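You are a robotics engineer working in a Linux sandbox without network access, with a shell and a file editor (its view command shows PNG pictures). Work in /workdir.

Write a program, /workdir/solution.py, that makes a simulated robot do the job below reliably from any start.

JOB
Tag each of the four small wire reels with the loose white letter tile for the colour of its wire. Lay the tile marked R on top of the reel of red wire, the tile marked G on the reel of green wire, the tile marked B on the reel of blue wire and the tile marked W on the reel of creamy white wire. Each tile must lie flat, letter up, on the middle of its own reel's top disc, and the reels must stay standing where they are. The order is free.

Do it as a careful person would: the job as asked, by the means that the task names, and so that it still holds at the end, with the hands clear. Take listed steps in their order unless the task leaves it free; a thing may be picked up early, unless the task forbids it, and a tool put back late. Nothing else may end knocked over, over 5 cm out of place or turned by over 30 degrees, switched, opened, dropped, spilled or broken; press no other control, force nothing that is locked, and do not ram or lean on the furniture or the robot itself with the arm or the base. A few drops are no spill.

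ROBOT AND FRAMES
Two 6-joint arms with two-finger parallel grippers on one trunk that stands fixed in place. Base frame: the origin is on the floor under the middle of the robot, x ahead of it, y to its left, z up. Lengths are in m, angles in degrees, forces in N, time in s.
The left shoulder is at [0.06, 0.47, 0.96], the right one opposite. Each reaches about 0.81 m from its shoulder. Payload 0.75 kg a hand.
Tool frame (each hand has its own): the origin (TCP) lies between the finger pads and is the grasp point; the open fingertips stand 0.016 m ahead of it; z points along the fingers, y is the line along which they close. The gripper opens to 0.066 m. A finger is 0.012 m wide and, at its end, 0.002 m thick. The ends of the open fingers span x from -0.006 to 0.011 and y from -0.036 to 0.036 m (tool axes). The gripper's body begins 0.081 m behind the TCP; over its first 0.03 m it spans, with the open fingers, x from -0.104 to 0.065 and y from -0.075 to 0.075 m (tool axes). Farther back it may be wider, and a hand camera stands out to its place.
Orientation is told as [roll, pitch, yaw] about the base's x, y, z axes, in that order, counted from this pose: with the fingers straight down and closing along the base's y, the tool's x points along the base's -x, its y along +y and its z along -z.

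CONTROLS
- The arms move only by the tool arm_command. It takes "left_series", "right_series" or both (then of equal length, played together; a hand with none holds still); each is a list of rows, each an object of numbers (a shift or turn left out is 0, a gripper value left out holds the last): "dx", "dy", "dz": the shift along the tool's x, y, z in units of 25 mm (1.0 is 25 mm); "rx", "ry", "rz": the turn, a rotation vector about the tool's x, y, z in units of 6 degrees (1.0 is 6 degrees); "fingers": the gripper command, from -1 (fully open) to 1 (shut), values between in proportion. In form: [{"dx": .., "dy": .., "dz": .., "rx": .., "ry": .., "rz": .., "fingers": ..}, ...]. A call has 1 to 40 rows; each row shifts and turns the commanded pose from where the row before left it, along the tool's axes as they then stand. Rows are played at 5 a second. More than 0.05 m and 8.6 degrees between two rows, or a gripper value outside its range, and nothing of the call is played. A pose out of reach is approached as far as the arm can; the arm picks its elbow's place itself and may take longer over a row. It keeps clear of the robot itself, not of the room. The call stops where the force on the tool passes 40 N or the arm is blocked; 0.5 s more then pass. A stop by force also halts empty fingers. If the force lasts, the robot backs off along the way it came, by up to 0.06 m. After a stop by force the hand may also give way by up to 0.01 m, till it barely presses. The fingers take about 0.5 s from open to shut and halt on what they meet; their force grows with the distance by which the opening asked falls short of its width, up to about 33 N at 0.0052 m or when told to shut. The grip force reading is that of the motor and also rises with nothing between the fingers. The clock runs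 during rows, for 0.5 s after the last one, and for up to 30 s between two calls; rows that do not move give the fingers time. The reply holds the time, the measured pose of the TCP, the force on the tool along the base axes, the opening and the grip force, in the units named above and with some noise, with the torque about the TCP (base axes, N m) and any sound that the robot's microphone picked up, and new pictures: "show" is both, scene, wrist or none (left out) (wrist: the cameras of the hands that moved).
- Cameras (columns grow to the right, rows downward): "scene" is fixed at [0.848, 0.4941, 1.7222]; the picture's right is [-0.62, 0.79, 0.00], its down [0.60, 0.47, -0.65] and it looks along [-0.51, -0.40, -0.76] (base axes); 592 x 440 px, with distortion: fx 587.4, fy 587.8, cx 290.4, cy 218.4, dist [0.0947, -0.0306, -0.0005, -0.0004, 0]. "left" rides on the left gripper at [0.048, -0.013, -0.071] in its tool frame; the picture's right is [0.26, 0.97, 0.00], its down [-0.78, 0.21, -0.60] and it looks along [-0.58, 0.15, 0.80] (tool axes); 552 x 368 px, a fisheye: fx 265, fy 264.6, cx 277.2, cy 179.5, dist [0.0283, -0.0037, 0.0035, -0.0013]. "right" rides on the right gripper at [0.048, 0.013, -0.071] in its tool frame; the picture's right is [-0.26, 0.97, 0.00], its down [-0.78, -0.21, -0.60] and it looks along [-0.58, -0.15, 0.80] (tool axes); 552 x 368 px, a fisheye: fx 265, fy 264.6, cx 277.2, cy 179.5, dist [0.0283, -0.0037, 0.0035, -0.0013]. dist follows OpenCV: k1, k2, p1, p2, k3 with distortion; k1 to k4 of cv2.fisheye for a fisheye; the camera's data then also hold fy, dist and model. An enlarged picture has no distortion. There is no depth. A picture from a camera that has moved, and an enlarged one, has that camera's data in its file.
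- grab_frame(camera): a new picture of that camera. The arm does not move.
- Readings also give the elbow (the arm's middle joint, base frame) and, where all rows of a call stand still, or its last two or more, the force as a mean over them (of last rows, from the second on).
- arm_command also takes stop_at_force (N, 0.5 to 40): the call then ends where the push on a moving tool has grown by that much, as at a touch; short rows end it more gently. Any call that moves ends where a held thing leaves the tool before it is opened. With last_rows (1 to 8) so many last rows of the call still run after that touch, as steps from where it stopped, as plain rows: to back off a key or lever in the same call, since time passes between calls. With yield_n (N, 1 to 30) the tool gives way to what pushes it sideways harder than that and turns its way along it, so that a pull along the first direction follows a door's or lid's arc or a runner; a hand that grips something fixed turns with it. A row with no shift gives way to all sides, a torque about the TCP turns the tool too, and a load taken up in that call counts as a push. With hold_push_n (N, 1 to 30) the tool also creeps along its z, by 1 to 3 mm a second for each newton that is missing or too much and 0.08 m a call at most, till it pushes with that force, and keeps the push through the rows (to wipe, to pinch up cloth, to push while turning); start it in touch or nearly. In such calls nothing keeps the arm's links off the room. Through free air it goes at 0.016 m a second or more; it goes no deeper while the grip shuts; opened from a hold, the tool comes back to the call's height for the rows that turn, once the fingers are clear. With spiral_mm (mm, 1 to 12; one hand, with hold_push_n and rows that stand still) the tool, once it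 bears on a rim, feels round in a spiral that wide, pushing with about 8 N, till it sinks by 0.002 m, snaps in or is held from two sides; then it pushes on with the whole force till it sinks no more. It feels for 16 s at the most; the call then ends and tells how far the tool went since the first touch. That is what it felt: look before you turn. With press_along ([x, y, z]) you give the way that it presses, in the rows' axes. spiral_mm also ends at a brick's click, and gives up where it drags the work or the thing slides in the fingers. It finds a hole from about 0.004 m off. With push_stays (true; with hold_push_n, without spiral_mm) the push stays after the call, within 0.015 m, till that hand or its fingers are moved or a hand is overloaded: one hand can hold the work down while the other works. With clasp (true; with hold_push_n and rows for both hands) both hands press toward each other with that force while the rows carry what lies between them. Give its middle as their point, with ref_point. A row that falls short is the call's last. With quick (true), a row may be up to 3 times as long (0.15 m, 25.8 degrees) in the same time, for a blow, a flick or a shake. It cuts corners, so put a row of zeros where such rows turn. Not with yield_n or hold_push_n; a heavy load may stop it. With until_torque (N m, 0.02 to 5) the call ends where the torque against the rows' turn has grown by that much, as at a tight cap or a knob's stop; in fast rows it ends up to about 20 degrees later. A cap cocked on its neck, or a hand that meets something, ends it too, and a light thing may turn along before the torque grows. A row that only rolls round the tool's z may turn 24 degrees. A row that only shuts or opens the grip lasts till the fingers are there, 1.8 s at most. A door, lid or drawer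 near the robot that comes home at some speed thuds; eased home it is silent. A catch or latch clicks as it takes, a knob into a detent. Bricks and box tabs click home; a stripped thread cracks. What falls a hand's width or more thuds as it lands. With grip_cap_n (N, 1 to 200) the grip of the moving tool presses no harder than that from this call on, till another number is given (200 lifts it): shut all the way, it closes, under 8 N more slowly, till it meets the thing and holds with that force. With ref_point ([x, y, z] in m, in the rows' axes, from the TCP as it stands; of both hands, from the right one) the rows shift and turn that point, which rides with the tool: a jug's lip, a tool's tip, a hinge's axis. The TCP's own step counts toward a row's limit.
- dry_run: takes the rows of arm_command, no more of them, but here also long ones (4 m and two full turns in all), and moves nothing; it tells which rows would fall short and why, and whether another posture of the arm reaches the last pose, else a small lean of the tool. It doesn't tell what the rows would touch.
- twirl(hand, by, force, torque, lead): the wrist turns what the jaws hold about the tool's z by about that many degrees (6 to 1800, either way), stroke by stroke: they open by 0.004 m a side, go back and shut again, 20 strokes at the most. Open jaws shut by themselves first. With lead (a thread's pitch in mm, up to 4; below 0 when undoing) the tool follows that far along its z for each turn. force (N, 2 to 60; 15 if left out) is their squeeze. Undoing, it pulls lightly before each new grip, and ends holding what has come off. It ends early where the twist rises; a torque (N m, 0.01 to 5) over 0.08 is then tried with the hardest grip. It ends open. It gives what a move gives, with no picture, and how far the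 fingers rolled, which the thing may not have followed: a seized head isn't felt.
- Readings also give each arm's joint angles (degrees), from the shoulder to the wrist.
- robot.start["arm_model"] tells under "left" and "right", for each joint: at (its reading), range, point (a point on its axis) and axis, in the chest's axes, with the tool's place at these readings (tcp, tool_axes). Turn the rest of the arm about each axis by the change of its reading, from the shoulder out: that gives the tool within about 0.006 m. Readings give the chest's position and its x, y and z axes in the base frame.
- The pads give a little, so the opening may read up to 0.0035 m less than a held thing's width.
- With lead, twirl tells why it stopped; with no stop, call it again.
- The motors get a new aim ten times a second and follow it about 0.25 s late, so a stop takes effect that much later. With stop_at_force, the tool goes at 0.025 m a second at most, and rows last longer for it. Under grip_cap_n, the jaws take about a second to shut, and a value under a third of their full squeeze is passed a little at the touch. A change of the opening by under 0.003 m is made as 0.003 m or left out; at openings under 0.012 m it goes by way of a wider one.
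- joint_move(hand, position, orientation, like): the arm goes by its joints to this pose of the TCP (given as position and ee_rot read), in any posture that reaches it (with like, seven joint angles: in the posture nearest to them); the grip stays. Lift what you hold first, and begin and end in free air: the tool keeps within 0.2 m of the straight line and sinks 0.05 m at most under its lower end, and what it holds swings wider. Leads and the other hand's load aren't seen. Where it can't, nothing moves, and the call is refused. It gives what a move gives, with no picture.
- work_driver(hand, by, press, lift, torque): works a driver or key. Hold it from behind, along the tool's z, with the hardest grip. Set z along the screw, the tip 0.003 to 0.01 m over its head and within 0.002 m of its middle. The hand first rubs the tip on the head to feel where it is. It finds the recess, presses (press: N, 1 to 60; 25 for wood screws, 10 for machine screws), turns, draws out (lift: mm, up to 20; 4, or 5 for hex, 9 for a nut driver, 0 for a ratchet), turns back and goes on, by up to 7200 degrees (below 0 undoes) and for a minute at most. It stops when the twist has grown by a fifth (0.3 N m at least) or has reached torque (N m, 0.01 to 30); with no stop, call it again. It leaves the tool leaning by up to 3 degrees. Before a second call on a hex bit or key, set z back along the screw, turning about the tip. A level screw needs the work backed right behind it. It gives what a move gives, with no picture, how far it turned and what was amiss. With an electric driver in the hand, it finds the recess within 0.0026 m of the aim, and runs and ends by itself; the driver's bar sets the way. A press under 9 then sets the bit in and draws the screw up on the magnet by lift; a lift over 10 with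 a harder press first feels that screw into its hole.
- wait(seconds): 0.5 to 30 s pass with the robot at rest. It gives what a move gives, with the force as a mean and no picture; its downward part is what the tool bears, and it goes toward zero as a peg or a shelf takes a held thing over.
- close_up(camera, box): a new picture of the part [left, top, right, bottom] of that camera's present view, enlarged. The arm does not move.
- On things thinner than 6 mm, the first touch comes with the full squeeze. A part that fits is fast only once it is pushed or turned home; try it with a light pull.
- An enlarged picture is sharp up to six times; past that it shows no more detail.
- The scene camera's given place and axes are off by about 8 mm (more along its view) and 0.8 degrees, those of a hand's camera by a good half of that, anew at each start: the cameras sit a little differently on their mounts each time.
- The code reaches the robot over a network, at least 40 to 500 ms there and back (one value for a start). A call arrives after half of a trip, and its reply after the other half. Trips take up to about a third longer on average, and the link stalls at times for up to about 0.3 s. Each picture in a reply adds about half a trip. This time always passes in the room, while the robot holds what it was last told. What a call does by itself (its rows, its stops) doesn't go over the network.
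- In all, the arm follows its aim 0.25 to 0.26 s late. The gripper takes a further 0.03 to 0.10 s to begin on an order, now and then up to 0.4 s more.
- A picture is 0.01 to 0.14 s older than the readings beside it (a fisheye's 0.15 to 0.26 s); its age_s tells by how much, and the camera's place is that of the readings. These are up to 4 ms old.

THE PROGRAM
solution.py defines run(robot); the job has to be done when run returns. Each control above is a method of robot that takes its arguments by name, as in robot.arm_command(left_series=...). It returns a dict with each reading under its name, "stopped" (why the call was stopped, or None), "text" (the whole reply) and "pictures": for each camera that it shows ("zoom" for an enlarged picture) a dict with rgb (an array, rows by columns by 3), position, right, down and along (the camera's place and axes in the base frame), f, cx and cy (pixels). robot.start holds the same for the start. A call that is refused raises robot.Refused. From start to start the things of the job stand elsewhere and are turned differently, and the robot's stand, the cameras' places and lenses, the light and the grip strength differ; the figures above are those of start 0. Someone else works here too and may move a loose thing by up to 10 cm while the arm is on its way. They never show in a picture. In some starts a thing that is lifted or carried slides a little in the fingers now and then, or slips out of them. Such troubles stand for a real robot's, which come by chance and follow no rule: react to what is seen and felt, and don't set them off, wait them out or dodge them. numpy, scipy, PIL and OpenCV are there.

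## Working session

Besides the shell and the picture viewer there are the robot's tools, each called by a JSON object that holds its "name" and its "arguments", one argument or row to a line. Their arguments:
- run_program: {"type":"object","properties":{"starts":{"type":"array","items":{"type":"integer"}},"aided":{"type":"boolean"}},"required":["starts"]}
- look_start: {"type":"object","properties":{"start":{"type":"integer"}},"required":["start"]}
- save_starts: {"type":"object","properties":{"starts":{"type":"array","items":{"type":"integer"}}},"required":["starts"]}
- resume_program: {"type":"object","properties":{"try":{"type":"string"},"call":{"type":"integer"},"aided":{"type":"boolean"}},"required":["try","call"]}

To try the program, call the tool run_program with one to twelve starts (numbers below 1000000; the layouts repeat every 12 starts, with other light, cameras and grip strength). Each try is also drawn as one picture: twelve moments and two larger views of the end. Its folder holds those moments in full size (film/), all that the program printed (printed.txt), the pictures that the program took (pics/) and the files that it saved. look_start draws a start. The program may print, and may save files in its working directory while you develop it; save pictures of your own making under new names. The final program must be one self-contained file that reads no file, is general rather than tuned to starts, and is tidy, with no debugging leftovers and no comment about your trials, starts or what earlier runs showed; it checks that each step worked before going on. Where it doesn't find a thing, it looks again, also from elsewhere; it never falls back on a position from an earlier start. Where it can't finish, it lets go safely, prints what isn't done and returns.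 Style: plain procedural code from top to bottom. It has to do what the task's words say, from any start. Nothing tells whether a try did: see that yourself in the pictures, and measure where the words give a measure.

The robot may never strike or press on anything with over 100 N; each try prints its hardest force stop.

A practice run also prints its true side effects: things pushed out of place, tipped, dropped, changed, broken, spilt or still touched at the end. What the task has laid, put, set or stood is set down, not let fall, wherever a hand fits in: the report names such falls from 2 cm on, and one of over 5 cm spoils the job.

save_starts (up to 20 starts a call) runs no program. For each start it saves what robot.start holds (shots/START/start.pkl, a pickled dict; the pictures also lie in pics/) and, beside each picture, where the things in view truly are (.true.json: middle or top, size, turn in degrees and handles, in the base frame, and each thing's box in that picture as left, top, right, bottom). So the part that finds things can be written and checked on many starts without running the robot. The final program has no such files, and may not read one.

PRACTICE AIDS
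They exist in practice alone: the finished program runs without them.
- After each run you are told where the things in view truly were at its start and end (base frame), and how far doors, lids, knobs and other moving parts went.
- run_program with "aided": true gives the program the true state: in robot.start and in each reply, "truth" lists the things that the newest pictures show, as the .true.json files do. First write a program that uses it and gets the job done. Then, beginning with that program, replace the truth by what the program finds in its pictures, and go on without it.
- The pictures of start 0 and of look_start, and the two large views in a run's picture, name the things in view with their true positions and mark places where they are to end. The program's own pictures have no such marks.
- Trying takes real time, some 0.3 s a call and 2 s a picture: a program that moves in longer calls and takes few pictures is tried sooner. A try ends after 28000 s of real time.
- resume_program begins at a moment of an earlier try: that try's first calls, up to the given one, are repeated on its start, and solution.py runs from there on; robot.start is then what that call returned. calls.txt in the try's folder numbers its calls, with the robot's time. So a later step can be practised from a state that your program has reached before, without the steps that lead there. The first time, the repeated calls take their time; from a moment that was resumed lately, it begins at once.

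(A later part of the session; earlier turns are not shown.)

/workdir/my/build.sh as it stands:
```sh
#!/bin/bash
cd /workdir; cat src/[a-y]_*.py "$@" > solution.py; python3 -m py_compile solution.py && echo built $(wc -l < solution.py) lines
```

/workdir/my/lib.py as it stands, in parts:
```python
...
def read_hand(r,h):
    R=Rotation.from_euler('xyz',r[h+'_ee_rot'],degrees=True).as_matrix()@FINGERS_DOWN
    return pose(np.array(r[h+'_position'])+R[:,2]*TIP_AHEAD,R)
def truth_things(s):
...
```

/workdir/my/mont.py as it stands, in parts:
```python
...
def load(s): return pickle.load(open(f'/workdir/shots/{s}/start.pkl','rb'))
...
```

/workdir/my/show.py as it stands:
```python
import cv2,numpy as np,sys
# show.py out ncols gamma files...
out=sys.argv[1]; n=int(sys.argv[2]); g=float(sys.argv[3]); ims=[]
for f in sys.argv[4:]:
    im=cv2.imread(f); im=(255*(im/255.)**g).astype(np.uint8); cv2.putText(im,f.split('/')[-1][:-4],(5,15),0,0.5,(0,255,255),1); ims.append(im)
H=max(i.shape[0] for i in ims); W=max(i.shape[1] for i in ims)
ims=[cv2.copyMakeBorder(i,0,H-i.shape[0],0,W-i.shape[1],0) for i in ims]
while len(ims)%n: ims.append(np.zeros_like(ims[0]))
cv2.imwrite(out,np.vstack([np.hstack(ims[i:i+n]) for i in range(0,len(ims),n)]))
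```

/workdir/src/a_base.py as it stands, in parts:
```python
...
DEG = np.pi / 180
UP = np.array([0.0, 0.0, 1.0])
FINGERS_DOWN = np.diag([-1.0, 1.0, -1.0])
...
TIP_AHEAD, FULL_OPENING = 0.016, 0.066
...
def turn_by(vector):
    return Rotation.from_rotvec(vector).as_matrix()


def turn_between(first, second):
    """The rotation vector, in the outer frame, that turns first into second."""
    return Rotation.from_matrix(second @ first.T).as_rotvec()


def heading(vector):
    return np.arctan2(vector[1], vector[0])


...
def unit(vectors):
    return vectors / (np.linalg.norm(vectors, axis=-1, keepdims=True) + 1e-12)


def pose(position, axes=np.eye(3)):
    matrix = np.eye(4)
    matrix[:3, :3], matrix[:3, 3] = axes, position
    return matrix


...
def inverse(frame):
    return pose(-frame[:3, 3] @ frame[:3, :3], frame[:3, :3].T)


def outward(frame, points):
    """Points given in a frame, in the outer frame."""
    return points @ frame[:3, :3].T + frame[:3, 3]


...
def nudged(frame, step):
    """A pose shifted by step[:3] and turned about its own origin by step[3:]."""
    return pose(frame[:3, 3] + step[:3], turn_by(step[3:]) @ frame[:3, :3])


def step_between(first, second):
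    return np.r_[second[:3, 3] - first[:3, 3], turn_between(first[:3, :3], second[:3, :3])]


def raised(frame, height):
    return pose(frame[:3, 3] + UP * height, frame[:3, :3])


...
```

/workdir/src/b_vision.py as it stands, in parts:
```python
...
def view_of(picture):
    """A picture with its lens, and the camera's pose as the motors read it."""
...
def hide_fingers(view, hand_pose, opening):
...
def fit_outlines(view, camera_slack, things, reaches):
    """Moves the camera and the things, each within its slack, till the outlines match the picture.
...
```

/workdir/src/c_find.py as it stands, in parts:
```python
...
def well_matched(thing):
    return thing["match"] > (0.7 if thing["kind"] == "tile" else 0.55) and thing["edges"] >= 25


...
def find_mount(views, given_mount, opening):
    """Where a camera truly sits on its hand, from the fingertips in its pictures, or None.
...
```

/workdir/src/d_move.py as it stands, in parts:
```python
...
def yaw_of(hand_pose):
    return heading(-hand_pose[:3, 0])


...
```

```bash
cd /workdir; cat > my/t5.py <<'EOF'
exec(open('/workdir/my/lib.py').read())
def arm_of(start,side):
    m=start['arm_model'][side]; J=[k for k,r in enumerate(m['range']) if r[1]>r[0]]
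    chest=pose(start['chest position'],np.array(start['chest axes']).T)
    tool=pose(m['tcp'],Rotation.from_matrix(np.array(m['tool_axes']).T).as_matrix())
    return dict(at=np.array(m['at'])[J]*DEG,range=np.array(m['range'])[J]*DEG,points=outward(chest,np.array(m['point'])[J]),axes=unit(np.array(m['axis'])[J]@chest[:3,:3].T),tool=chest@tool@pose([0,0,TIP_AHEAD]),J=J)
def fk(arm,q):
    T=np.eye(4); P=[];A=[]
    for p,a,d in zip(arm['points'],arm['axes'],q-arm['at']):
        P.append(outward(T,p)); A.append(T[:3,:3]@a)
        R=turn_by(a*d); T=T@pose(p-R@p,R)
    T=T@arm['tool']; A=np.array(A)
    return T,np.vstack([np.cross(A,T[:3,3]-np.array(P)).T,A.T])
def ik(arm,goal,q):
    for _ in range(20):
        T,J=fk(arm,q); e=step_between(T,goal)
        if abs(e).max()<1e-6: break
        q=q+np.clip(np.linalg.solve(J,e),-.3,.3)
    return q
if __name__=='__main__':
  for s in (0,5):
    log,start=pickle.load(open(f'runs/008_start{s}/log.pkl','rb'))
    for side in ('left','right'):
        arm=arm_of(start,side); print(s,side); prev=None
        for sd,aim,read,qj,tag,F in log:
            if sd!=side: continue
            qj=np.array(qj)[arm['J']]*DEG
            qr=ik(arm,read,qj); qa=ik(arm,aim,qr)
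            if prev is not None and s==0 and side=='left': print(tag.ljust(5),'dq',np.round((qr-prev)/DEG,2),'lag',np.round((qa-qr)/DEG,2),'ikerr',np.round((qr-qj)/DEG,1))
            prev=qr
EOF
python3 my/t5.py
```

```text
0 left
move  dq [-4.08 -0.91  0.23  4.17  0.02 -5.45] lag [-0.15 -1.13  0.16 -0.37  0.56  0.14] ikerr [-0.1 -0.  -0.   0.1 -0.  -0.1]
move  dq [-0.32 -0.63  0.21  0.02  0.42 -0.06] lag [ 0.13 -1.24  0.43 -0.64  0.56  0.78] ikerr [-0.  -0.   0.1 -0.  -0.  -0. ]
move  dq [ 0.04 -0.2   0.4  -0.1   0.02  0.12] lag [ 0.36 -1.04  0.24 -0.73  0.44  0.95] ikerr [ 0.   0.1  0.1 -0.1  0.   0.1]
move  dq [ 4.24 -0.05 -0.35 -1.76  1.25  6.52] lag [ 0.27  0.6  -0.28 -0.42  0.22  0.22] ikerr [-0.  0.  0.  0. -0.  0.]
rest  dq [ 0.05  0.03 -0.13  0.    0.1   0.05] lag [ 0.21  0.57 -0.15 -0.42  0.12  0.18] ikerr [ 0.   0.  -0.   0.  -0.   0.1]
move  dq [ 2.71 -0.03  0.59 -0.2  -0.07  2.87] lag [ 0.21 -0.12  0.33 -0.06 -0.01  0.15] ikerr [-0.1  0.  -0.   0.  -0.   0. ]
move  dq [ 0.17  0.12 -0.29 -0.22  0.09  0.4 ] lag [ 0.1   0.86 -0.57 -0.19  0.5   0.21] ikerr [-0.1  0.  -0.   0.  -0.  -0.1]
move  dq [ 1.45  0.09 -0.19 -4.23 -2.26  0.3 ] lag [ 0.06  0.5  -0.31 -0.4  -0.33 -0.01] ikerr [-0.1  0.   0.  -0.  -0.1  0. ]
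move  dq [ 0.75  0.29 -0.54 -0.43 -0.14  0.6 ] lag [-0.01  0.72 -0.29 -0.03 -0.08 -0.37] ikerr [ 0.   0.   0.1 -0.  -0.1  0.1]
move  dq [-0.28  0.   -0.04  0.3  -0.11 -0.97] lag [-0.31  0.58 -0.24  0.16  0.02 -0.46] ikerr [ 0.   0.   0.  -0.  -0.   0.1]
move  dq [-3.15  0.04 -1.5   0.58  0.9  -2.19] lag [-0.33  0.52 -0.74 -0.03  0.65 -0.41] ikerr [-0.   0.   0.  -0.1 -0.   0.1]
move  dq [-0.84  0.02  0.01  0.87 -0.9  -1.6 ] lag [-0.23  0.67  0.08 -0.02 -0.02 -0.3 ] ikerr [ 0.   0.1  0.   0.  -0.   0.2]
rest  dq [-0.21 -0.01  0.08  0.39 -0.12 -0.35] lag [-0.02  0.68  0.   -0.4   0.1   0.05] ikerr [ 0.   0.1  0.  -0.  -0.1  0.1]
move  dq [-0.16  0.13  0.11 -0.03 -0.4  -0.12] lag [-0.22  0.97  0.02 -0.15  0.18 -0.39] ikerr [ 0.1 -0.   0.  -0.1 -0.   0.2]
move  dq [ 0.08 -1.77  4.32 -1.28  0.98 -1.42] lag [-0.14 -0.8  -0.03 -0.04  0.56 -0.45] ikerr [ 0.1  0.   0.1 -0.  -0.2  0.1]
move  dq [ 0.58 -0.92  0.18 -0.49  0.16 -0.17] lag [ 0.2  -0.72  0.05 -0.6   0.23  0.18] ikerr [ 0. -0.  0. -0. -0.  0.]
move  dq [-0.01 -0.03  0.1  -0.47 -0.14  0.12] lag [-0.22 -0.39 -0.14 -0.02  0.2  -0.25] ikerr [ 0.   0.1  0.   0.  -0.2  0. ]
move  dq [-4.16  3.41 -4.09  5.74  0.47 -8.5 ] lag [-0.12  0.94 -0.7  -0.2   0.52 -0.04] ikerr [-0.   0.1 -0.   0.1  0.  -0.1]
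move  dq [ 0.12  0.58  0.04 -0.4  -1.06  1.01] lag [ 0.16  1.    0.12 -0.65 -0.04  0.77] ikerr [-0.  -0.1 -0.   0.1 -0.  -0.1]
move  dq [ 0.01  0.06 -0.02 -0.46  0.    0.12] lag [ 0.1   0.43  0.29 -0.39  0.15  0.18] ikerr [-0.   0.  -0.   0.  -0.   0.1]
rest  dq [ 0.04 -0.    0.05 -0.09  0.02  0.01] lag [ 0.06  0.43  0.24 -0.3   0.13  0.17] ikerr [ 0.   0.   0.   0.  -0.   0.1]
move  dq [ 0.82  1.99 -1.56 -2.13 -0.3   8.91] lag [ 0.16  0.67 -0.32 -0.69  0.16  0.65] ikerr [-0.  -0.   0.1 -0.  -0.1 -0. ]
move  dq [ 0.54  0.16  0.01 -1.48 -0.93  2.34] lag [ 0.08  0.81  0.21 -0.42  0.07  0.27] ikerr [-0.  -0.   0.1  0.  -0.1  0. ]
move  dq [ 0.03  1.27 -0.33  0.39  0.1  -0.71] lag [-0.02  1.02 -0.45 -0.41  0.04  0.31] ikerr [ 0.   0.   0.  -0.   0.   0.1]
move  dq [ 1.65 -5.62  7.35  0.91 -1.34  0.39] lag [ 0.08 -1.11  0.65 -0.08 -0.44  0.1 ] ikerr [-0. -0. -0.  0. -0. -0.]
far   dq [ 11.36  25.8  -40.98   2.5   10.68 -26.6 ] lag [-0.27  0.7  -0.58  0.52  0.45 -0.96] ikerr [ 0.  -0.   0.   0.  -0.   0.1]
move  dq [-0.2   0.19  2.33  1.26 -2.52 -2.91] lag [-0.35 -1.25  0.61  0.28 -0.42 -0.75] ikerr [-0.1 -0.   0.  -0.  -0.1 -0. ]
move  dq [ 0.29 -0.01 -0.72 -0.31  0.3   0.03] lag [ 0.15  0.3  -0.19 -0.39  0.04  0.36] ikerr [ 0.  -0.   0.   0.1  0.1 -0.1]
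move  dq [ 0.13 -0.01 -0.32 -0.14  0.17 -0.21] lag [-0.02  0.6  -0.29 -0.16  0.09  0.07] ikerr [-0.  -0.   0.1  0.1 -0.1 -0.1]
move  dq [-0.56  1.95 -2.3  -0.63 -0.03  5.87] lag [-0.21  0.9  -0.65  0.12 -0.06  0.07] ikerr [-0.   0.   0.1 -0.  -0.1  0.1]
rest  dq [-0.01  0.13 -0.24 -0.1   0.16  0.04] lag [-0.2   0.77 -0.41  0.22 -0.22  0.03] ikerr [-0.   0.1 -0.  -0.   0.1  0. ]
move  dq [ 0.01  0.24  0.86  0.45 -1.48  0.01] lag [ 0.01  0.88  0.22  0.23 -0.19 -0.07] ikerr [-0. -0.  0. -0. -0.  0.]
move  dq [ 0.01  0.13 -0.01  0.61  0.16 -0.24] lag [-0.04  0.73 -0.07 -0.02  0.43 -0.03] ikerr [ 0.   0.   0.  -0.  -0.1  0.1]
move  dq [ 0.78 -0.95  0.93 -1.19  2.68 -1.76] lag [ 0.18 -1.45 -0.16  0.09  0.73 -0.25] ikerr [-0.  -0.   0.  -0.  -0.1 -0.1]
move  dq [ 0.2  -1.31  2.47  0.55 -0.86  1.06] lag [ 0.09 -1.48  0.15  0.23 -0.09 -0.13] ikerr [-0.   0.1  0.   0.  -0.  -0. ]
move  dq [ 0.1  -0.12  0.12 -0.32  0.26 -0.11] lag [ 0.01 -0.76 -0.67  0.28  0.44 -0.34] ikerr [-0.   0.   0.   0.  -0.1  0.1]
move  dq [ 0.3  -0.   -0.11 -1.83 -1.9   2.96] lag [ 0.05  0.83 -0.18  0.11 -0.17 -0.16] ikerr [-0.  0.  0. -0.  0.  0.]
move  dq [ 0.05  2.02 -3.08  1.23  0.82 -0.29] lag [ 0.04  0.74 -0.47  0.54  0.05 -0.56] ikerr [ 0.   0.1  0.1  0.  -0.   0. ]
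rest  dq [ 0.02  0.07 -0.22  0.01  0.16  0.  ] lag [ 0.02  0.67 -0.25  0.53 -0.1  -0.56] ikerr [-0.  0.  0.  0.  0.  0.]
move  dq [ 0.12  0.06 -0.7   0.04  0.64 -0.06] lag [ 0.23  0.83 -0.62 -0.19  0.39  0.16] ikerr [-0.  -0.   0.1 -0.  -0.1 -0. ]
move  dq [ 0.87  0.04  1.54 -3.69  0.73 -1.1 ] lag [-0.06 -0.51  0.15  0.17  0.33 -0.55] ikerr [-0.   0.  -0.  -0.  -0.   0.1]
move  dq [ 0.01 -0.06  0.07  0.2   0.02 -1.39] lag [-0.21  0.01 -0.44  0.33 -0.17 -0.48] ikerr [-0.  -0.   0.1 -0.  -0.1  0.1]
move  dq [ 0.02 -0.02 -0.09 -0.02 -0.01 -0.17] lag [-0.07  0.04 -0.25  0.19 -0.26  0.2 ] ikerr [-0.  -0.   0.1 -0.  -0.   0. ]
move  dq [-1.01 -0.73  1.74  1.89 -2.89  0.9 ] lag [-0.32 -1.64  0.37  0.42 -0.33  0.07] ikerr [-0.   0.   0.1 -0.1 -0.1  0. ]
move  dq [ 0.6  -0.45  0.57 -0.06 -0.34 -0.33] lag [-0.07 -1.58  0.09  0.25  0.04 -0.51] ikerr [-0.  -0.  -0.   0.1  0.1 -0. ]
move  dq [ 0.05 -0.09  0.13 -0.26 -0.28 -0.07] lag [-0.15 -1.25  0.12  0.23 -0.08 -0.68] ikerr [ 0. -0. -0.  0. -0.  0.]
rest  dq [ 0.04 -0.06  0.07 -0.16 -0.05  0.05] lag [-0.19 -1.19  0.05  0.39 -0.03 -0.73] ikerr [ 0.1  0.   0.1 -0.   0.   0.1]
move  dq [-3.89  0.04 -3.73  8.11  4.86 -8.82] lag [-0.18 -0.15 -0.91  0.4   0.57 -0.11] ikerr [-0.  -0.   0.   0.1 -0.1  0. ]
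move  dq [ 0.04 -0.09  1.41  0.19 -0.63 -0.04] lag [ 0.34 -1.2  -0.08 -0.27  0.09  0.63] ikerr [ 0.  -0.   0.1  0.1 -0.  -0. ]
move  dq [ 0.22  0.    0.02 -0.04 -0.02  0.24] lag [ 0.23 -1.22 -0.29 -0.35  0.09  0.58] ikerr [ 0.  -0.   0.   0.  -0.1  0. ]
move  dq [ 2.33  0.01 -0.24 -8.52 -2.19  5.65] lag [ 0.13  0.74 -0.25 -0.33 -0.4   0.16] ikerr [-0.  -0.   0.1  0.  -0.1 -0. ]
0 right
5 left
5 right
```

```bash
cd /workdir; cat > my/t6.py <<'EOF'
exec(open('/workdir/my/t5.py').read().split("if __name__")[0])
im=np.full((4*260,6*260,3),255,np.uint8); row=0
for s in (0,5):
    log,start=pickle.load(open(f'runs/008_start{s}/log.pkl','rb'))
    for side in ('left','right'):
        arm=arm_of(start,side); prev=None; D=[];L=[];tags=[];Q=[]
        for sd,aim,read,qj,tag,F in log:
            if sd!=side: continue
            qj=np.array(qj)[arm['J']]*DEG
            qr=ik(arm,read,qj); qa=ik(arm,aim,qr)
            if prev is not None: D.append((qr-prev)/DEG); L.append((qa-qr)/DEG); tags.append(tag);Q.append(qr)
            prev=qr
        D=np.array(D);L=np.array(L)
        print(s,side)
        for j in range(6):
            p=L[D[:,j]>0.4,j]; m=L[D[:,j]<-0.4,j]
            print('  j',j,'plus %.2f±%.2f (%d) minus %.2f±%.2f (%d)'%(p.mean(),p.std(),len(p),m.mean(),m.std(),len(m)))
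            ox,oy=j*260+130,row*260+130
            cv2.line(im,(ox-120,oy),(ox+120,oy),(200,200,200)); cv2.line(im,(ox,oy-120),(ox,oy+120),(200,200,200))
            for k,(d,l,t) in enumerate(zip(D[:,j],L[:,j],tags)):
                cv2.circle(im,(int(ox+np.clip(d*40,-120,120)),int(oy-l*60)),3,(0,160,0) if t=='rest' else (255,0,0) if k<25 else (0,0,255),-1)
        row+=1
cv2.imwrite('my/v.png',im)
EOF
python3 my/t6.py
```

```text
0 left
  j 0 plus 0.07±0.14 (13) minus -0.22±0.07 (7)
  j 1 plus 0.85±0.14 (7) minus -1.24±0.31 (9)
  j 2 plus 0.21±0.25 (11) minus -0.55±0.22 (10)
  j 3 plus 0.15±0.28 (13) minus -0.23±0.29 (15)
  j 4 plus 0.46±0.19 (11) minus -0.19±0.18 (12)
  j 5 plus 0.16±0.32 (11) minus -0.33±0.33 (13)
0 right
  j 0 plus 0.28±0.14 (12) minus -0.04±0.14 (7)
  j 1 plus 0.90±0.19 (8) minus -0.90±0.32 (6)
  j 2 plus 0.35±0.20 (13) minus -0.54±0.18 (18)
  j 3 plus -0.25±0.31 (14) minus -0.45±0.36 (12)
  j 4 plus 0.30±0.22 (15) minus -0.13±0.18 (16)
  j 5 plus 0.47±0.46 (12) minus 0.01±0.27 (20)
5 left
  j 0 plus 0.13±0.14 (11) minus -0.27±0.13 (7)
  j 1 plus 0.87±0.17 (8) minus -1.10±0.45 (9)
  j 2 plus 0.21±0.30 (9) minus -0.70±0.24 (12)
  j 3 plus 0.78±0.23 (11) minus 0.38±0.19 (13)
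  j 4 plus 0.29±0.24 (10) minus -0.20±0.12 (12)
  j 5 plus -0.19±0.29 (17) minus -0.56±0.22 (13)
5 right
  j 0 plus 0.27±0.14 (12) minus -0.07±0.13 (8)
  j 1 plus 1.10±0.16 (7) minus -1.08±0.36 (9)
  j 2 plus 0.20±0.15 (14) minus -0.66±0.12 (18)
  j 3 plus -0.07±0.34 (16) minus -0.33±0.25 (12)
  j 4 plus 0.49±0.21 (14) minus -0.12±0.19 (14)
  j 5 plus 0.34±0.29 (13) minus 0.00±0.33 (20)
```

View /workdir/my/v.png

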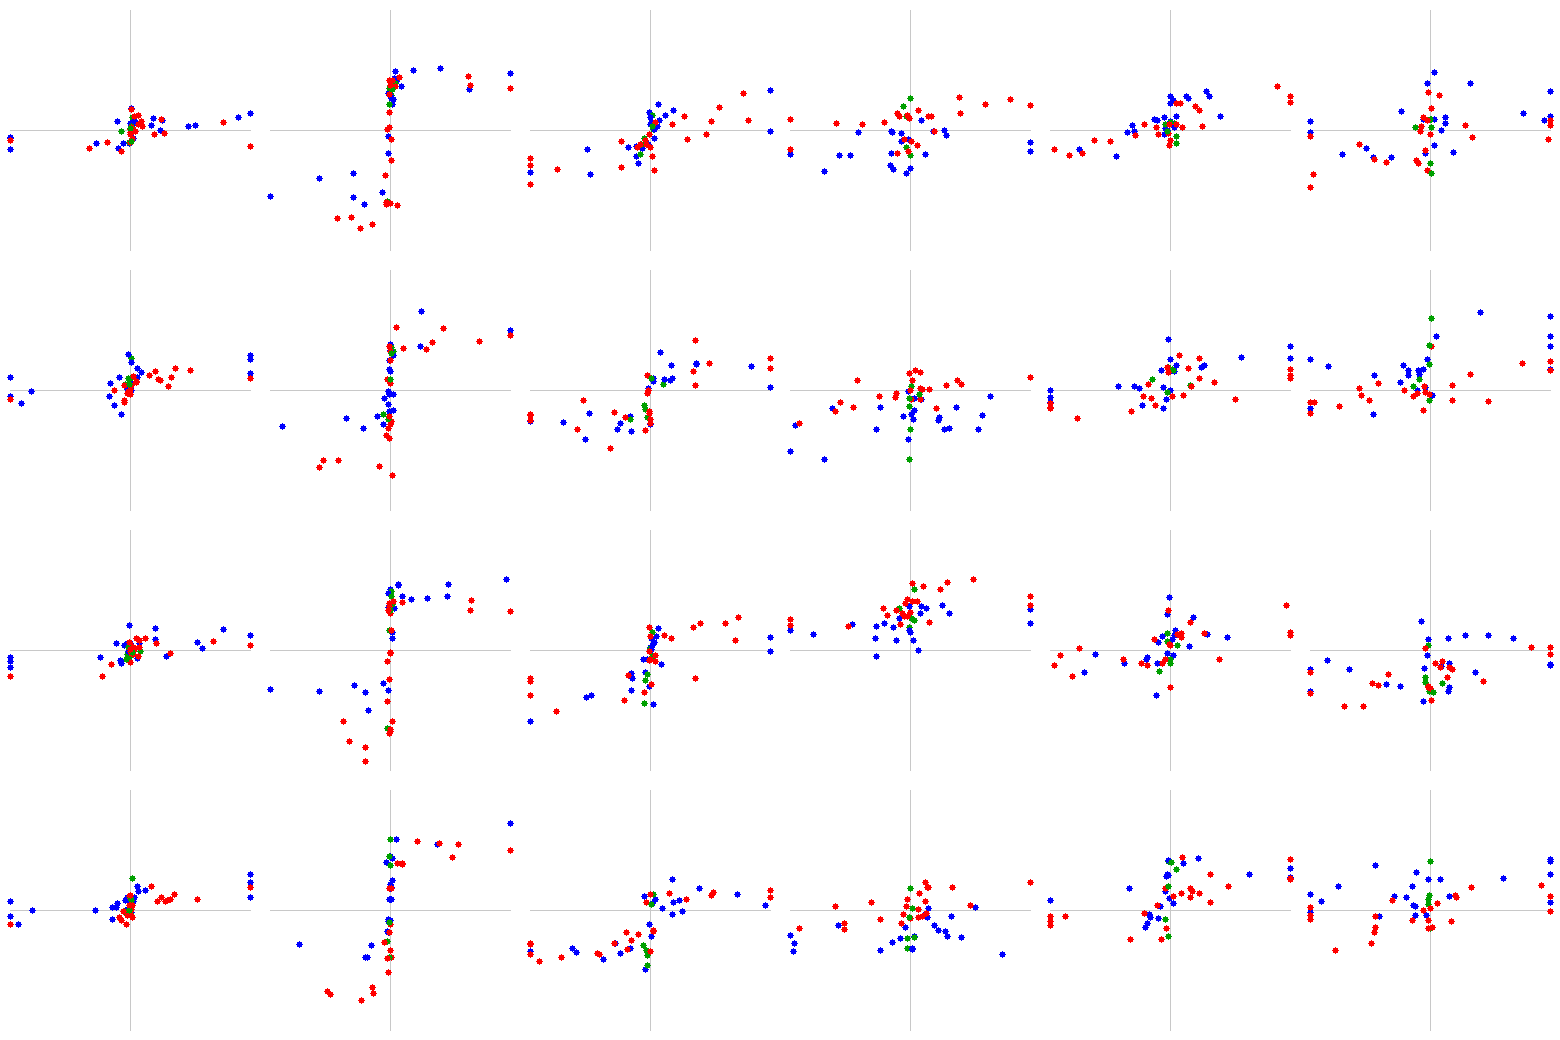

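```bash
cd /workdir; python3 my/show.py my/v.png 3 0.7 runs/007_start5/pics/{012,015,024}_left.png runs/004_start0/pics/000_right.png runs/006_start10/pics/0{10,12}_right.png 2>&1 | tail -1; ls runs/006_start10/pics | tr '\n' ' '
```

```text
TypeError: unsupported operand type(s) for /: 'NoneType' and 'float'
000_left.json 000_left.png 000_right.json 000_right.png 000_scene.json 000_scene.png 002_left.json 002_left.png 004_left.json 004_left.png 005_left.json 005_left.png 007_left.json 007_left.png 008_zoom.json 008_zoom.png 009_left.json 009_left.png 011_zoom.json 011_zoom.png 012_left.json 012_left.png 013_zoom.json 013_zoom.png 016_right.json 016_right.png 017_right.json 017_right.png 019_right.json 019_right.png 020_zoom.json 020_zoom.png 021_right.json 021_right.png 023_zoom.json 023_zoom.png 
```

```bash
cd /workdir; python3 my/show.py my/v.png 3 0.7 runs/007_start5/pics/{012,015,024}_left.png runs/006_start10/pics/0{17,19,21}_right.png
```

```text
(no output)
```

View /workdir/my/v.png

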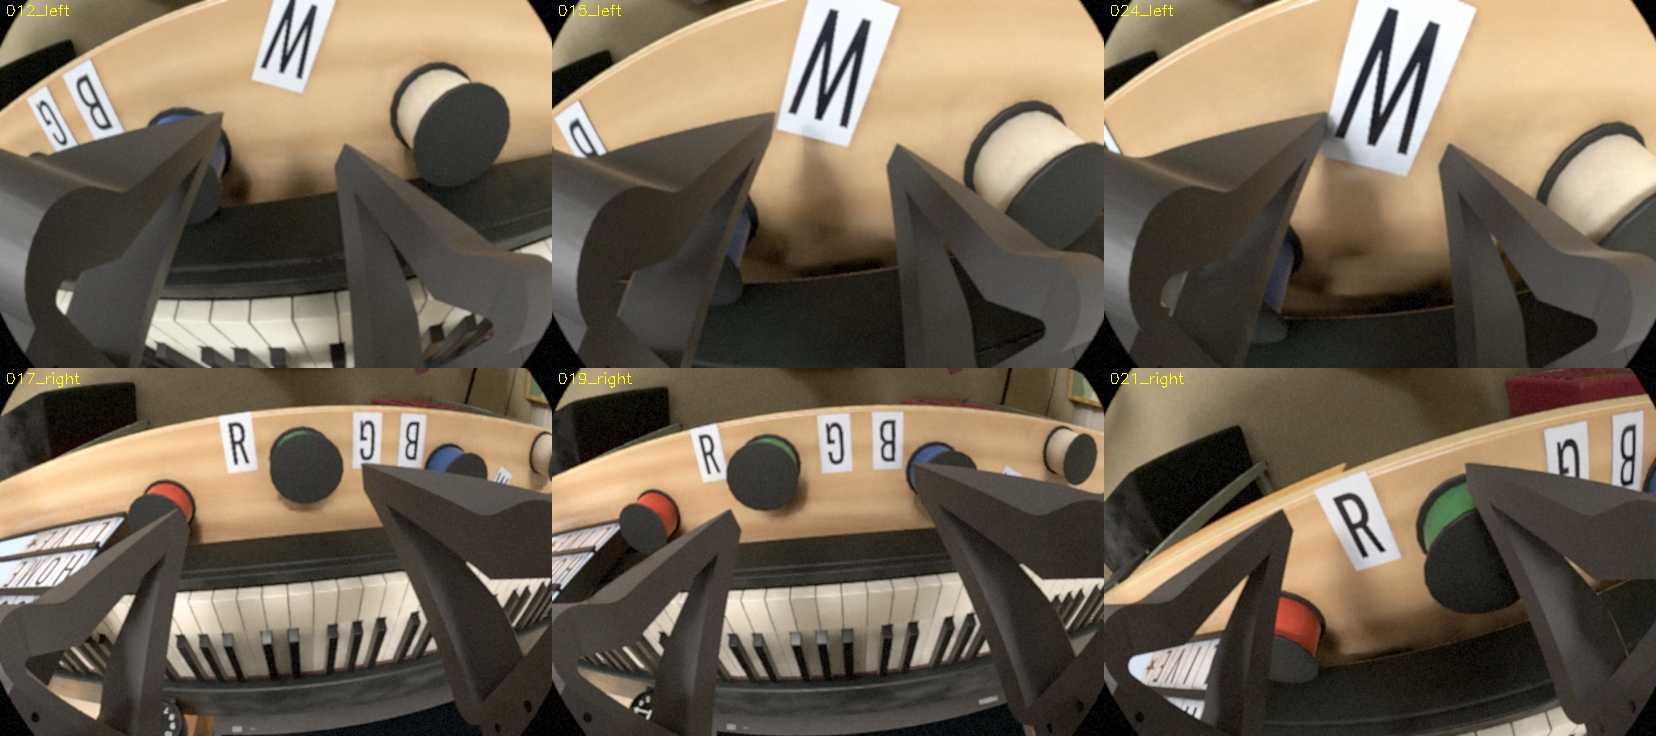

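```bash
cd /workdir; grep -n "fits.pkl" my/*.py; python3 -c "
import pickle
d=pickle.load(open('my/fits.pkl','rb')); print(type(d),len(d)); 
k=list(d)[0] if isinstance(d,dict) else 0
print(k,type(d[k])); print(str(d[k])[:600])
l=pickle.load(open('runs/006_start0/log.pkl','rb')); print(type(l),len(l)); print([ (type(x), list(x.keys())[:30] if isinstance(x,dict) else [type(y) for y in x]) for x in l[:2]])
"; cat my/t4.py | head -50
```

```text
my/t1.py:31:pickle.dump(OUT,open('/workdir/my/fits.pkl','wb'))
my/t2.py:2:F=pickle.load(open('/workdir/my/fits.pkl','rb'))
my/t3.py:2:F=pickle.load(open('/workdir/my/fits.pkl','rb'))
<class 'list'> 60
0 <class 'tuple'>
(0, 'left', 'left', 's', {'position': array([0.3069, 0.3585, 0.9873]), 'right': array([ 0.0021,  1.    , -0.0023]), 'down': array([ 8.086e-01, -3.000e-04,  5.882e-01]), 'along': array([ 0.5882, -0.0031, -0.8086]), 'f': 265.0, 'cx': 277.2, 'cy': 179.5, 'fy': 264.6, 'dist': array([ 0.0283, -0.0037,  0.0035, -0.0013]), 'model': 'fisheye', 'age_s': 0.206, 'rgb': array([[[0, 0, 0],
        [0, 0, 0],
        [0, 0, 0],
        ...,
        [0, 0, 0],
        [0, 1, 0],
        [0, 1, 0]],

       [[0, 0, 0],
        [0, 0, 0],
        [0, 0, 0],
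        ...,
        [2, 2, 3],
        [1, 1, 1],
  
<class 'list'> 17
[(<class 'dict'>, ['stopped', 'text', 'clock', 'left_position', 'left_ee_rot', 'left_force', 'left_torque', 'left_gripper_width', 'left_grip_force', 'left_joint angles', 'left_elbow', 'right_position', 'right_ee_rot', 'right_force', 'right_torque', 'right_gripper_width', 'right_grip_force', 'right_joint angles', 'right_elbow', "right joints allow a turn about the tool's z of", 'chest position', 'chest axes', 'truth', 'pictures', 'tag', 'cmd', 'hand']), (<class 'dict'>, ['stopped', 'text', 'clock', 'left_position', 'left_ee_rot', 'left_force', 'left_mean force', 'left_torque', 'left_gripper_width', 'left_grip_force', 'left_joint angles', 'left_elbow', 'right_position', 'right_ee_rot', 'right_force', 'right_mean force', 'right_torque', 'right_gripper_width', 'right_grip_force', 'right_joint angles', 'right_elbow', "left joints allow a turn about the tool's z of", 'chest position', 'chest axes', 'truth', 'pictures', 'tag', 'cmd', 'hand'])]
exec(open('/workdir/my/lib.py').read())
ims=[]
for s in (0,4,9,10):
    L=pickle.load(open(f'/workdir/runs/006_start{s}/log.pkl','rb'))
    for h in ('left','right'):
        Vs=[];Z=[]
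        for r in L:
            if 'left_position' in r: last=r
            for c,p in r.get('pictures',{}).items():
                if r['hand']==h:
                    v=view_of(p); v['hp']=read_hand(last,h); v['tag']=r['tag']; (Z if c=='zoom' else Vs).append(v)
        g=inverse(Vs[0]['hp'])@Vs[0]['pose']
        t=time.time()
        ms=[find_mount(x,g,0.066) for x in (Vs,[v for v in Vs if v['tag']=='s'],Z[1:2])]
        print(s,h,[None if m is None else (step_between(g,m)*[1e3,1e3,1e3,57,57,57]).round(2) for m in ms],round(time.time()-t,1))
        for v in Vs:
            hide_fingers(v,v['pose']@inverse(ms[0]),0.066); t=time.time(); p0=v['pose']
            T=find_things(v,3*DEG,(0.24,0.58))
            print('    ',v['tag'],(step_between(p0,v['pose'])*[1e3,1e3,1e3,57,57,57]).round(1)[2:5],' '.join('%s%s:%.2f/%.2f'%(t['kind'][0],t['name'],t['score'],t['match']) for t in T),round(time.time()-t,1))
```

```bash
cd /workdir; cat > my/t7.py <<'EOF'
exec(open('/workdir/my/t5.py').read().split("if __name__")[0])
for s in (0,4,9,10):
    L=pickle.load(open(f'/workdir/runs/006_start{s}/log.pkl','rb'))
    start=pickle.load(open(f'/workdir/shots/{s}/start.pkl','rb'))
    truth=truth_things(s)
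    for h in ('left','right'):
        arm=arm_of(start,h); Vs=[]
        for r in L:
            if 'left_position' in r: last=r
            for c,p in r.get('pictures',{}).items():
                if r['hand']==h and c!='zoom':
                    v=view_of(p); v['hp']=read_hand(last,h); v['tag']=r['tag']; v['q']=np.array(last[h+'_joint angles'])[arm['J']]*DEG; Vs.append(v)
        g=inverse(Vs[0]['hp'])@Vs[0]['pose']; m=find_mount(Vs,g,0.066)
        print(s,h)
        for v in Vs:
            v['pose']=v['hp']@m; hide_fingers(v,v['hp'],0.066)
            T=[dict(t,slack=np.array([.0005,.0005,0,0,0,.01])) for t in truth]
            fit_outlines(v,np.array([.01]*3+[3*DEG]*3),T,[.015,.012,.01,.008,.006,.004,.003,.002,.001,.001])
            true=v['pose']@inverse(m); qr=ik(arm,v['hp'],v['q']); qt=ik(arm,true,qr)
            print('  ',v['tag'],v['hp'][:3,3].round(2),'yaw %4.0f'%(yaw_of(v['hp'])/DEG),'cart',(step_between(v['hp'],true)*[1e3,1e3,1e3,57.3,57.3,57.3]).round(1),'joint',((qt-qr)/DEG).round(1),sum(well_matched(t) for t in T))
EOF
python3 my/t7.py
```

```text
0 left
   s [0.36 0.36 0.9 ] yaw  -15 cart [-2.9  0.9 -0.1  1.1 -1.8 -0.7] joint [ 1.2 -1.3  1.6 -1.9 -1.5  1.5] 6
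   s [0.35 0.25 0.91] yaw  -15 cart [-2.3 -0.1 -0.8  0.5 -1.8 -0.6] joint [ 1.1 -0.9  1.5 -1.6 -1.6  1.2] 7
   s [0.35 0.14 0.91] yaw  -15 cart [-2.6 -1.4 -0.4  0.1 -1.7 -0.4] joint [ 1.1 -0.8  1.4 -1.5 -1.6  1.1] 8
   s [0.35 0.03 0.91] yaw  -15 cart [-3.8 -3.1 -0.4 -0.  -1.9 -0. ] joint [ 1.2 -0.8  1.6 -1.6 -1.8  1.4] 8
   m [0.34 0.05 0.79] yaw   -0 cart [-4.4 -4.7 -0.2 -0.3 -1.8 -0.6] joint [ 1.3 -0.5  1.  -1.6 -1.7  1.5] 7
   m [0.33 0.2  0.78] yaw   -0 cart [-4.1 -2.9 -0.6 -0.1 -1.6 -1.1] joint [ 1.3 -0.6  1.3 -1.5 -1.9  1.3] 5
0 right
   s [ 0.35 -0.18  0.91] yaw   15 cart [-5.2 -7.1  2.9  1.1  4.8 -1.6] joint [-2.4  0.1 -0.6  4.3  3.3 -2.3] 7
   s [ 0.36 -0.09  0.91] yaw   15 cart [-4.3 -9.3  3.9  0.5  4.8 -1.2] joint [-2.1 -0.2 -0.3  4.1  3.2 -1.9] 8
   s [0.36 0.   0.91] yaw   15 cart [ -3.4 -11.2   5.    0.    4.8  -0.4] joint [-1.9 -0.5  0.1  4.   3.1 -1.5] 8
   m [ 0.33 -0.1   0.77] yaw    0 cart [-3.  -8.5  3.5  0.5  4.4 -2.3] joint [-2.2 -0.3  0.   4.6  2.7 -2.5] 5
4 left
   s [0.31 0.36 0.9 ] yaw  -15 cart [-3.3  1.8  1.1  0.7  0.3  0. ] joint [ 0.3 -0.4  0.2 -0.6  0.8  0.6] 4
   s [0.3  0.25 0.9 ] yaw  -15 cart [-2.   2.2 -0.1  0.5  0.5 -0. ] joint [ 0.  -0.   0.  -0.1  0.7  0. ] 7
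   s [0.3  0.14 0.91] yaw  -15 cart [-1.8  2.9 -0.5  0.6  0.3  0. ] joint [ 0.  -0.1  0.3 -0.1  0.5  0.1] 7
   s [0.31 0.03 0.9 ] yaw  -15 cart [-2.7  1.9 -1.2  0.8 -0.   0. ] joint [ 0.4 -0.   0.3 -0.5  0.5  0.5] 8
   m [0.29 0.05 0.79] yaw    0 cart [-2.5  1.8 -0.9  0.7 -0.1 -0. ] joint [ 0.3 -0.   0.2 -0.4  0.3  0.5] 7
   m [0.29 0.2  0.78] yaw    0 cart [-2.9  1.8 -0.6  0.6  0.3  0. ] joint [ 0.3 -0.   0.2 -0.3  0.5  0.5] 4
4 right
   s [ 0.3  -0.18  0.91] yaw   15 cart [-15.1  29.4  -1.3  -4.4  -2.6  -3.5] joint [ 7.1  4.  -5.2 -4.9  3.6 12.5] 2
   s [ 0.3  -0.09  0.91] yaw   15 cart [-8.3  4.1  1.9  2.9  0.5  0.1] joint [ 0.2 -1.8  2.4  2.1 -2.8 -0.6] 8
   s [ 0.31 -0.    0.91] yaw   15 cart [-9.1  4.6  3.1  2.7  0.6  0.4] joint [ 0.4 -2.   3.   1.8 -3.1 -0.4] 8
   m [ 0.28 -0.1   0.78] yaw    0 cart [-7.5  4.8  1.6  2.9  0.1 -0.2] joint [ 0.4 -1.5  2.4  2.2 -3.3 -0.9] 5
9 left
   s [0.41 0.36 0.9 ] yaw  -15 cart [ 0.5  9.  -5.  -0.8 -0.3  2.8] joint [-1.8 -0.3  1.4  0.7 -1.7  0.6] 3
   s [0.4  0.25 0.91] yaw  -15 cart [-2.1  1.  -1.3  1.2 -1.4  3.5] joint [ 1.  -0.6  1.1 -2.  -0.9  5.3] 7
   s [0.41 0.14 0.91] yaw  -15 cart [-1.9 -0.1 -1.4  1.  -1.4  3.7] joint [ 1.  -0.3  0.9 -1.8 -0.7  5.2] 8
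   s [0.41 0.03 0.91] yaw  -15 cart [-3.4 -0.8 -1.6  0.9 -1.9  4.2] joint [ 1.1 -0.9  2.1 -2.1 -1.5  5.4] 8
   m [0.39 0.05 0.79] yaw   -0 cart [-2.9 -1.6 -2.1  0.7 -1.7  3.4] joint [ 1.1 -0.2  0.9 -2.  -1.   5.4] 5
   m [0.38 0.2  0.78] yaw   -0 cart [-3.1 -0.6 -1.9  0.5 -1.6  2.8] joint [ 1.  -0.4  1.4 -1.8 -1.7  5. ] 4
9 right
   s [ 0.4  -0.18  0.91] yaw   15 cart [-4.6 -1.3 -1.1  0.3 -0.3  1.5] joint [ 0.2 -1.   1.8  0.  -1.2 -1.3] 5
   s [ 0.41 -0.09  0.91] yaw   15 cart [-3.9 -0.8 -1.7  0.1 -0.1  1.6] joint [ 0.3 -0.8  1.7  0.  -1.1 -1.3] 5
   s [ 0.41 -0.    0.91] yaw   15 cart [-3.1  1.4 -1.4 -0.1  0.1  1.7] joint [ 0.3 -1.2  2.7 -0.  -1.3 -1.4] 7
   m [ 0.38 -0.1   0.77] yaw    0 cart [-3.9  0.1 -1.4 -0.3 -0.1  1.3] joint [ 0.5 -0.2  0.7 -0.3 -0.4 -0.6] 3
10 left
   s [0.35 0.36 0.9 ] yaw  -15 cart [-3.3  0.6 -1.3  1.4 -1.4 -1. ] joint [ 1.4 -1.   1.5 -2.1 -1.3  1.4] 3
   s [0.35 0.25 0.91] yaw  -15 cart [-2.5  0.  -0.9  0.8 -1.9 -2.4] joint [ 1.3 -0.9  1.5 -2.1 -1.6 -0.1] 7
   s [0.35 0.14 0.91] yaw  -15 cart [-3.1 -1.3 -0.1  0.5 -2.2 -2.3] joint [ 1.4 -0.9  1.4 -2.1 -1.6 -0.1] 7
   s [0.35 0.03 0.9 ] yaw  -15 cart [-4.  -3.1 -0.4  0.5 -2.2 -1.8] joint [ 1.4 -0.7  1.3 -2.2 -1.4 -0.1] 8
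   m [0.34 0.05 0.79] yaw   -0 cart [-4.6 -4.1 -0.3  0.3 -2.  -2.6] joint [ 1.5 -0.4  0.9 -2.1 -1.3 -0.1] 6
   m [0.33 0.2  0.78] yaw   -0 cart [ 3.2 -7.  -1.8  0.7 -0.6 -0.3] joint [ 0.9  1.3 -1.9 -1.3  0.7  1.6] 2
10 right
   s [ 0.35 -0.18  0.91] yaw   15 cart [-5.8 -1.7 -0.6  2.1  1.9 -5.6] joint [-1.1 -1.   1.7  3.1 -0.9  3.3] 5
   s [ 0.35 -0.09  0.91] yaw   15 cart [-4.9 -2.4  0.3  2.1  2.2 -5.1] joint [-1.  -1.3  2.1  3.  -1.1  3.2] 6
   s [ 0.36 -0.    0.91] yaw   15 cart [-4.9 -3.1  1.1  1.7  2.3 -4.5] joint [-0.8 -2.   3.4  2.8 -1.7  3.5] 7
   m [ 0.34 -0.1   0.77] yaw    0 cart [-3.3 -2.   1.7  1.7  1.7 -5.9] joint [-1.  -1.   1.5  3.1 -0.8  3.1] 4
```

```bash
cd /workdir; cat > src/d_move.py <<'EOF'

# ------------------------------------------------------------------ the arms

# Half of the dead band that friction gives each joint: the aim must cross it at a reversal.
DEAD_BAND = np.array([0.14, 0.85, 0.33, 0.12, 0.2, 0.15]) * DEG
WRIST_BEHIND, WRIST_REACH = 0.216, 0.598


def upright(x, y, z, yaw=0.0, lean=0.0):
    """A hand pose with the fingers down. With lean, the wrist tips toward its camera's side."""
    return pose([x, y, z], turn_by(UP * yaw) @ turn_by([0, -lean, 0]) @ FINGERS_DOWN)


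def yaw_of(hand_pose):
    return heading(-hand_pose[:3, 0])


def poses_between(first, second, stride, turn=5 * DEG):
    """Poses along the straight way, the first left out; the wrist turns through straight ahead."""
    yaws = yaw_of(first), yaw_of(second)
    leans = [turn_by(-UP * yaw) @ end[:3, :3] for yaw, end in zip(yaws, (first, second))]
    shift, swing, tip = second[:3, 3] - first[:3, 3], yaws[1] - yaws[0], turn_between(*leans)
    count = int(np.ceil(max(np.linalg.norm(shift) / stride, (abs(swing) + np.linalg.norm(tip)) / turn, 1)))
    return [pose(first[:3, 3] + share * shift,
                 turn_by(UP * (yaws[0] + share * swing)) @ turn_by(share * tip) @ leans[0])
            for share in np.arange(1, count + 1) / count]


def arm_of(start, side):
    """The six turning joints of an arm and its hand's pose at the start, in the base frame."""
    model = start["arm_model"][side]
    turning = [number for number, (low, high) in enumerate(model["range"]) if high > low]
    chest = pose(start["chest position"], np.transpose(start["chest axes"]))
    tool = pose(model["tcp"], Rotation.from_matrix(np.transpose(model["tool_axes"])).as_matrix())
    return {"turning": turning, "angles": np.array(model["at"])[turning] * DEG,
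            "points": outward(chest, np.array(model["point"])[turning]),
            "axes": unit(np.array(model["axis"])[turning] @ chest[:3, :3].T),
            "hand": chest @ tool @ pose([0, 0, TIP_AHEAD])}


def pose_at(arm, joints):
    """The hand's pose at these joint angles, and how it changes with each of them."""
    link, points, axes = np.eye(4), [], []
    for point, axis, angle in zip(arm["points"], arm["axes"], joints - arm["angles"]):
        points.append(outward(link, point))
        axes.append(link[:3, :3] @ axis)
        turn = turn_by(axis * angle)
        link = link @ pose(point - turn @ point, turn)
    reached = link @ arm["hand"]
    return reached, np.c_[np.cross(axes, reached[:3, 3] - points), axes].T


def joints_for(arm, goal, joints):
    """The joint angles, near the given ones, that bring the hand to a pose or closest to it."""
    for _ in range(12):
        reached, slope = pose_at(arm, joints)
        miss = step_between(reached, goal)
        if abs(miss).max() < 2e-5:
            break
        joints = joints + np.linalg.solve(slope.T @ slope + 2e-4 * np.eye(6), slope.T @ miss)
    return joints


def spare_reach(hand, hand_pose):
    """How much farther the arm could stretch; below 0 where a pose is out of its reach."""
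    to_wrist = outward(hand_pose, -UP * WRIST_BEHIND) - hand["arm"]["points"][1]
    if abs(yaw_of(hand_pose) - heading(to_wrist)) > 150 * DEG:
        return -1.0
    return WRIST_REACH - np.linalg.norm(to_wrist)


def take_readings(hand, reply):
    side = hand["side"]
    axes = Rotation.from_euler("xyz", reply[side + "_ee_rot"], degrees=True).as_matrix() @ FINGERS_DOWN
    hand["read"] = pose(np.array(reply[side + "_position"]) + TIP_AHEAD * axes[:, 2], axes)
    hand["joints"] = np.array(reply[side + "_joint angles"])[hand["arm"]["turning"]] * DEG
    hand["opening"] = reply[side + "_gripper_width"]


def new_hand(robot, side):
    """A hand's state.

    "read" is its pose by the motors, "drift" leads from there to its true pose, and "aim" is the
    pose that it was last told. "taken up" tells where in its dead band each joint is, from -1 to 1.
    "mount" is the camera's pose on the hand, and "held" that of a tile in the fingers.
    """
    hand = {"robot": robot, "side": side, "arm": arm_of(robot.start, side),
            "drift": np.zeros(6), "taken up": np.zeros(6), "held": None}
    take_readings(hand, robot.start)
    hand["aim"] = hand["read"]
    hand["mount"] = inverse(hand["read"]) @ view_of(robot.start["pictures"][side])["pose"]
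    return hand


def true_pose(hand):
    return nudged(hand["read"], hand["drift"])


def play(hand, aims, opening=None, rest=0, **options):
    """Sends the hand's aim through these poses, a row each, then rests so many rows."""
    to_tcp = pose([0, 0, -TIP_AHEAD])
    rows = []
    for before, after in zip([hand["aim"]] + aims, aims):
        step = step_between(np.eye(4), inverse(before @ to_tcp) @ after @ to_tcp)
        rows.append(dict(zip(("dx", "dy", "dz", "rx", "ry", "rz"),
                             map(float, np.r_[step[:3] / 0.025, step[3:] / (6 * DEG)]))))
    rows += [{"dx": 0.0} for _ in range(rest)]
    if opening is not None:
        rows[0]["fingers"] = float(np.clip(1 - 2 * opening / FULL_OPENING, -1, 1))
    for first in range(0, len(rows), 40):
        reply = hand["robot"].arm_command(**{hand["side"] + "_series": rows[first:first + 40]}, **options)
        take_readings(hand, reply)
        if reply["stopped"]:
            hand["aim"], hand["taken up"] = hand["read"], np.zeros(6)
            return reply
    hand["aim"] = aims[-1] if aims else hand["aim"]
    return reply


def move(hand, goals, stride=0.02, **options):
    """Moves straight through true poses, in one go. Tells whether the move ran to its end.

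    Each joint keeps the lag that it has behind its aim; where it reverses, the aim also jumps
    across its dead band.
    """
    arm = hand["arm"]
    joints = joints_for(arm, hand["read"], hand["joints"])
    lag = joints_for(arm, hand["aim"], joints) - joints - hand["taken up"] * DEAD_BAND
    path, aims = [hand["read"]], []
    for goal in goals:
        path += poses_between(path[-1], nudged(goal, -hand["drift"]), stride)
    for wanted in path[1:]:
        before, joints = joints, joints_for(arm, wanted, joints)
        hand["taken up"] = np.clip(hand["taken up"] + (joints - before) / (0.1 * DEG), -1, 1)
        aims.append(pose_at(arm, joints + lag + hand["taken up"] * DEAD_BAND)[0])
    return not play(hand, aims, **options)["stopped"]


def settle(hand, goal, tolerance, tries=5):
    """Corrects the hand till it is within a tolerance of a true pose; tells whether it is."""
    for _ in range(tries):
        if np.all(abs(step_between(true_pose(hand), goal)) < tolerance):
            return True
        if not move(hand, [goal], 0.005):
            return False
    return np.all(abs(step_between(true_pose(hand), goal)) < tolerance)


def photograph(hand):
    """A picture of the hand's camera, taken at rest."""
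    view = view_of(play(hand, [], rest=1, show="wrist")["pictures"][hand["side"]])
    view["read"] = hand["read"]
    return view


def place_view(hand, view):
    """Puts a view where the hand is believed to have been."""
    believed = nudged(view["read"], hand["drift"])
    view["pose"] = believed @ hand["mount"]
    hide_fingers(view, believed, hand["opening"])
    return view


def learn_drift(hand, view):
    hand["drift"] = step_between(view["read"], view["pose"] @ inverse(hand["mount"]))

EOF
cat > my/x3.py <<'EOF'

import pickle
def mm(v): return (np.array(v)*[1e3,1e3,1e3,1/DEG,1/DEG,1/DEG]).round(1).tolist()
def run(robot):
    hands={s:new_hand(robot,s) for s in ('left','right')}
    log={'start':{k:v for k,v in robot.start.items() if k!='pictures'},'views':[],'mount':{s:hands[s]['mount'] for s in hands}}
    park={'left':upright(0.26,0.40,0.96),'right':upright(0.26,-0.36,0.96)}
    for s,h in hands.items():
        p=true_pose(h); move(h,[raised(p,0.96-p[2,3]),park[s]])
    for side,sg,spots in (('left',1,((.26,.34),(.33,.27),(.27,.17),(.34,.09))),('right',-1,((.25,-.27),(.32,-.19),(.27,-.10),(.34,-.03)))):
        hand=hands[side]
        for x,y in spots:
            move(hand,[upright(x,y,0.90,-sg*15*DEG)]); v=photograph(hand); v['side']=side; v['rgb']=v['rgb'].astype(np.float16); del v['blue'],v['bright']; log['views'].append(v)
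        g=upright(0.36,sg*0.1,0.86,0,12*DEG)
        if side=='right':
          for d in ((0,0,.035),(0,0,0),(0,0,-.013),(0,0,-.021),(0,0,-.022),(0,0,-.022),(.006,0,-.022),(.006,0,.02),(.006,0,.025),(.006,.02,.025),(.016,.04,.025),(.03,.05,.025),(.01,.05,.025),(.01,.05,.02),(.01,.05,.02),(.01,.05,.018),(.01,.05,.025)):
            goal=nudged(g,np.r_[d,0,0,0]); move(hand,[goal],0.008); print(side,d,mm(step_between(goal,true_pose(hand))))
        move(hand,[park[side]])
    pickle.dump(log,open('log.pkl','wb'))
EOF
my/build.sh my/x3.py
```

```text
built 765 lines
```

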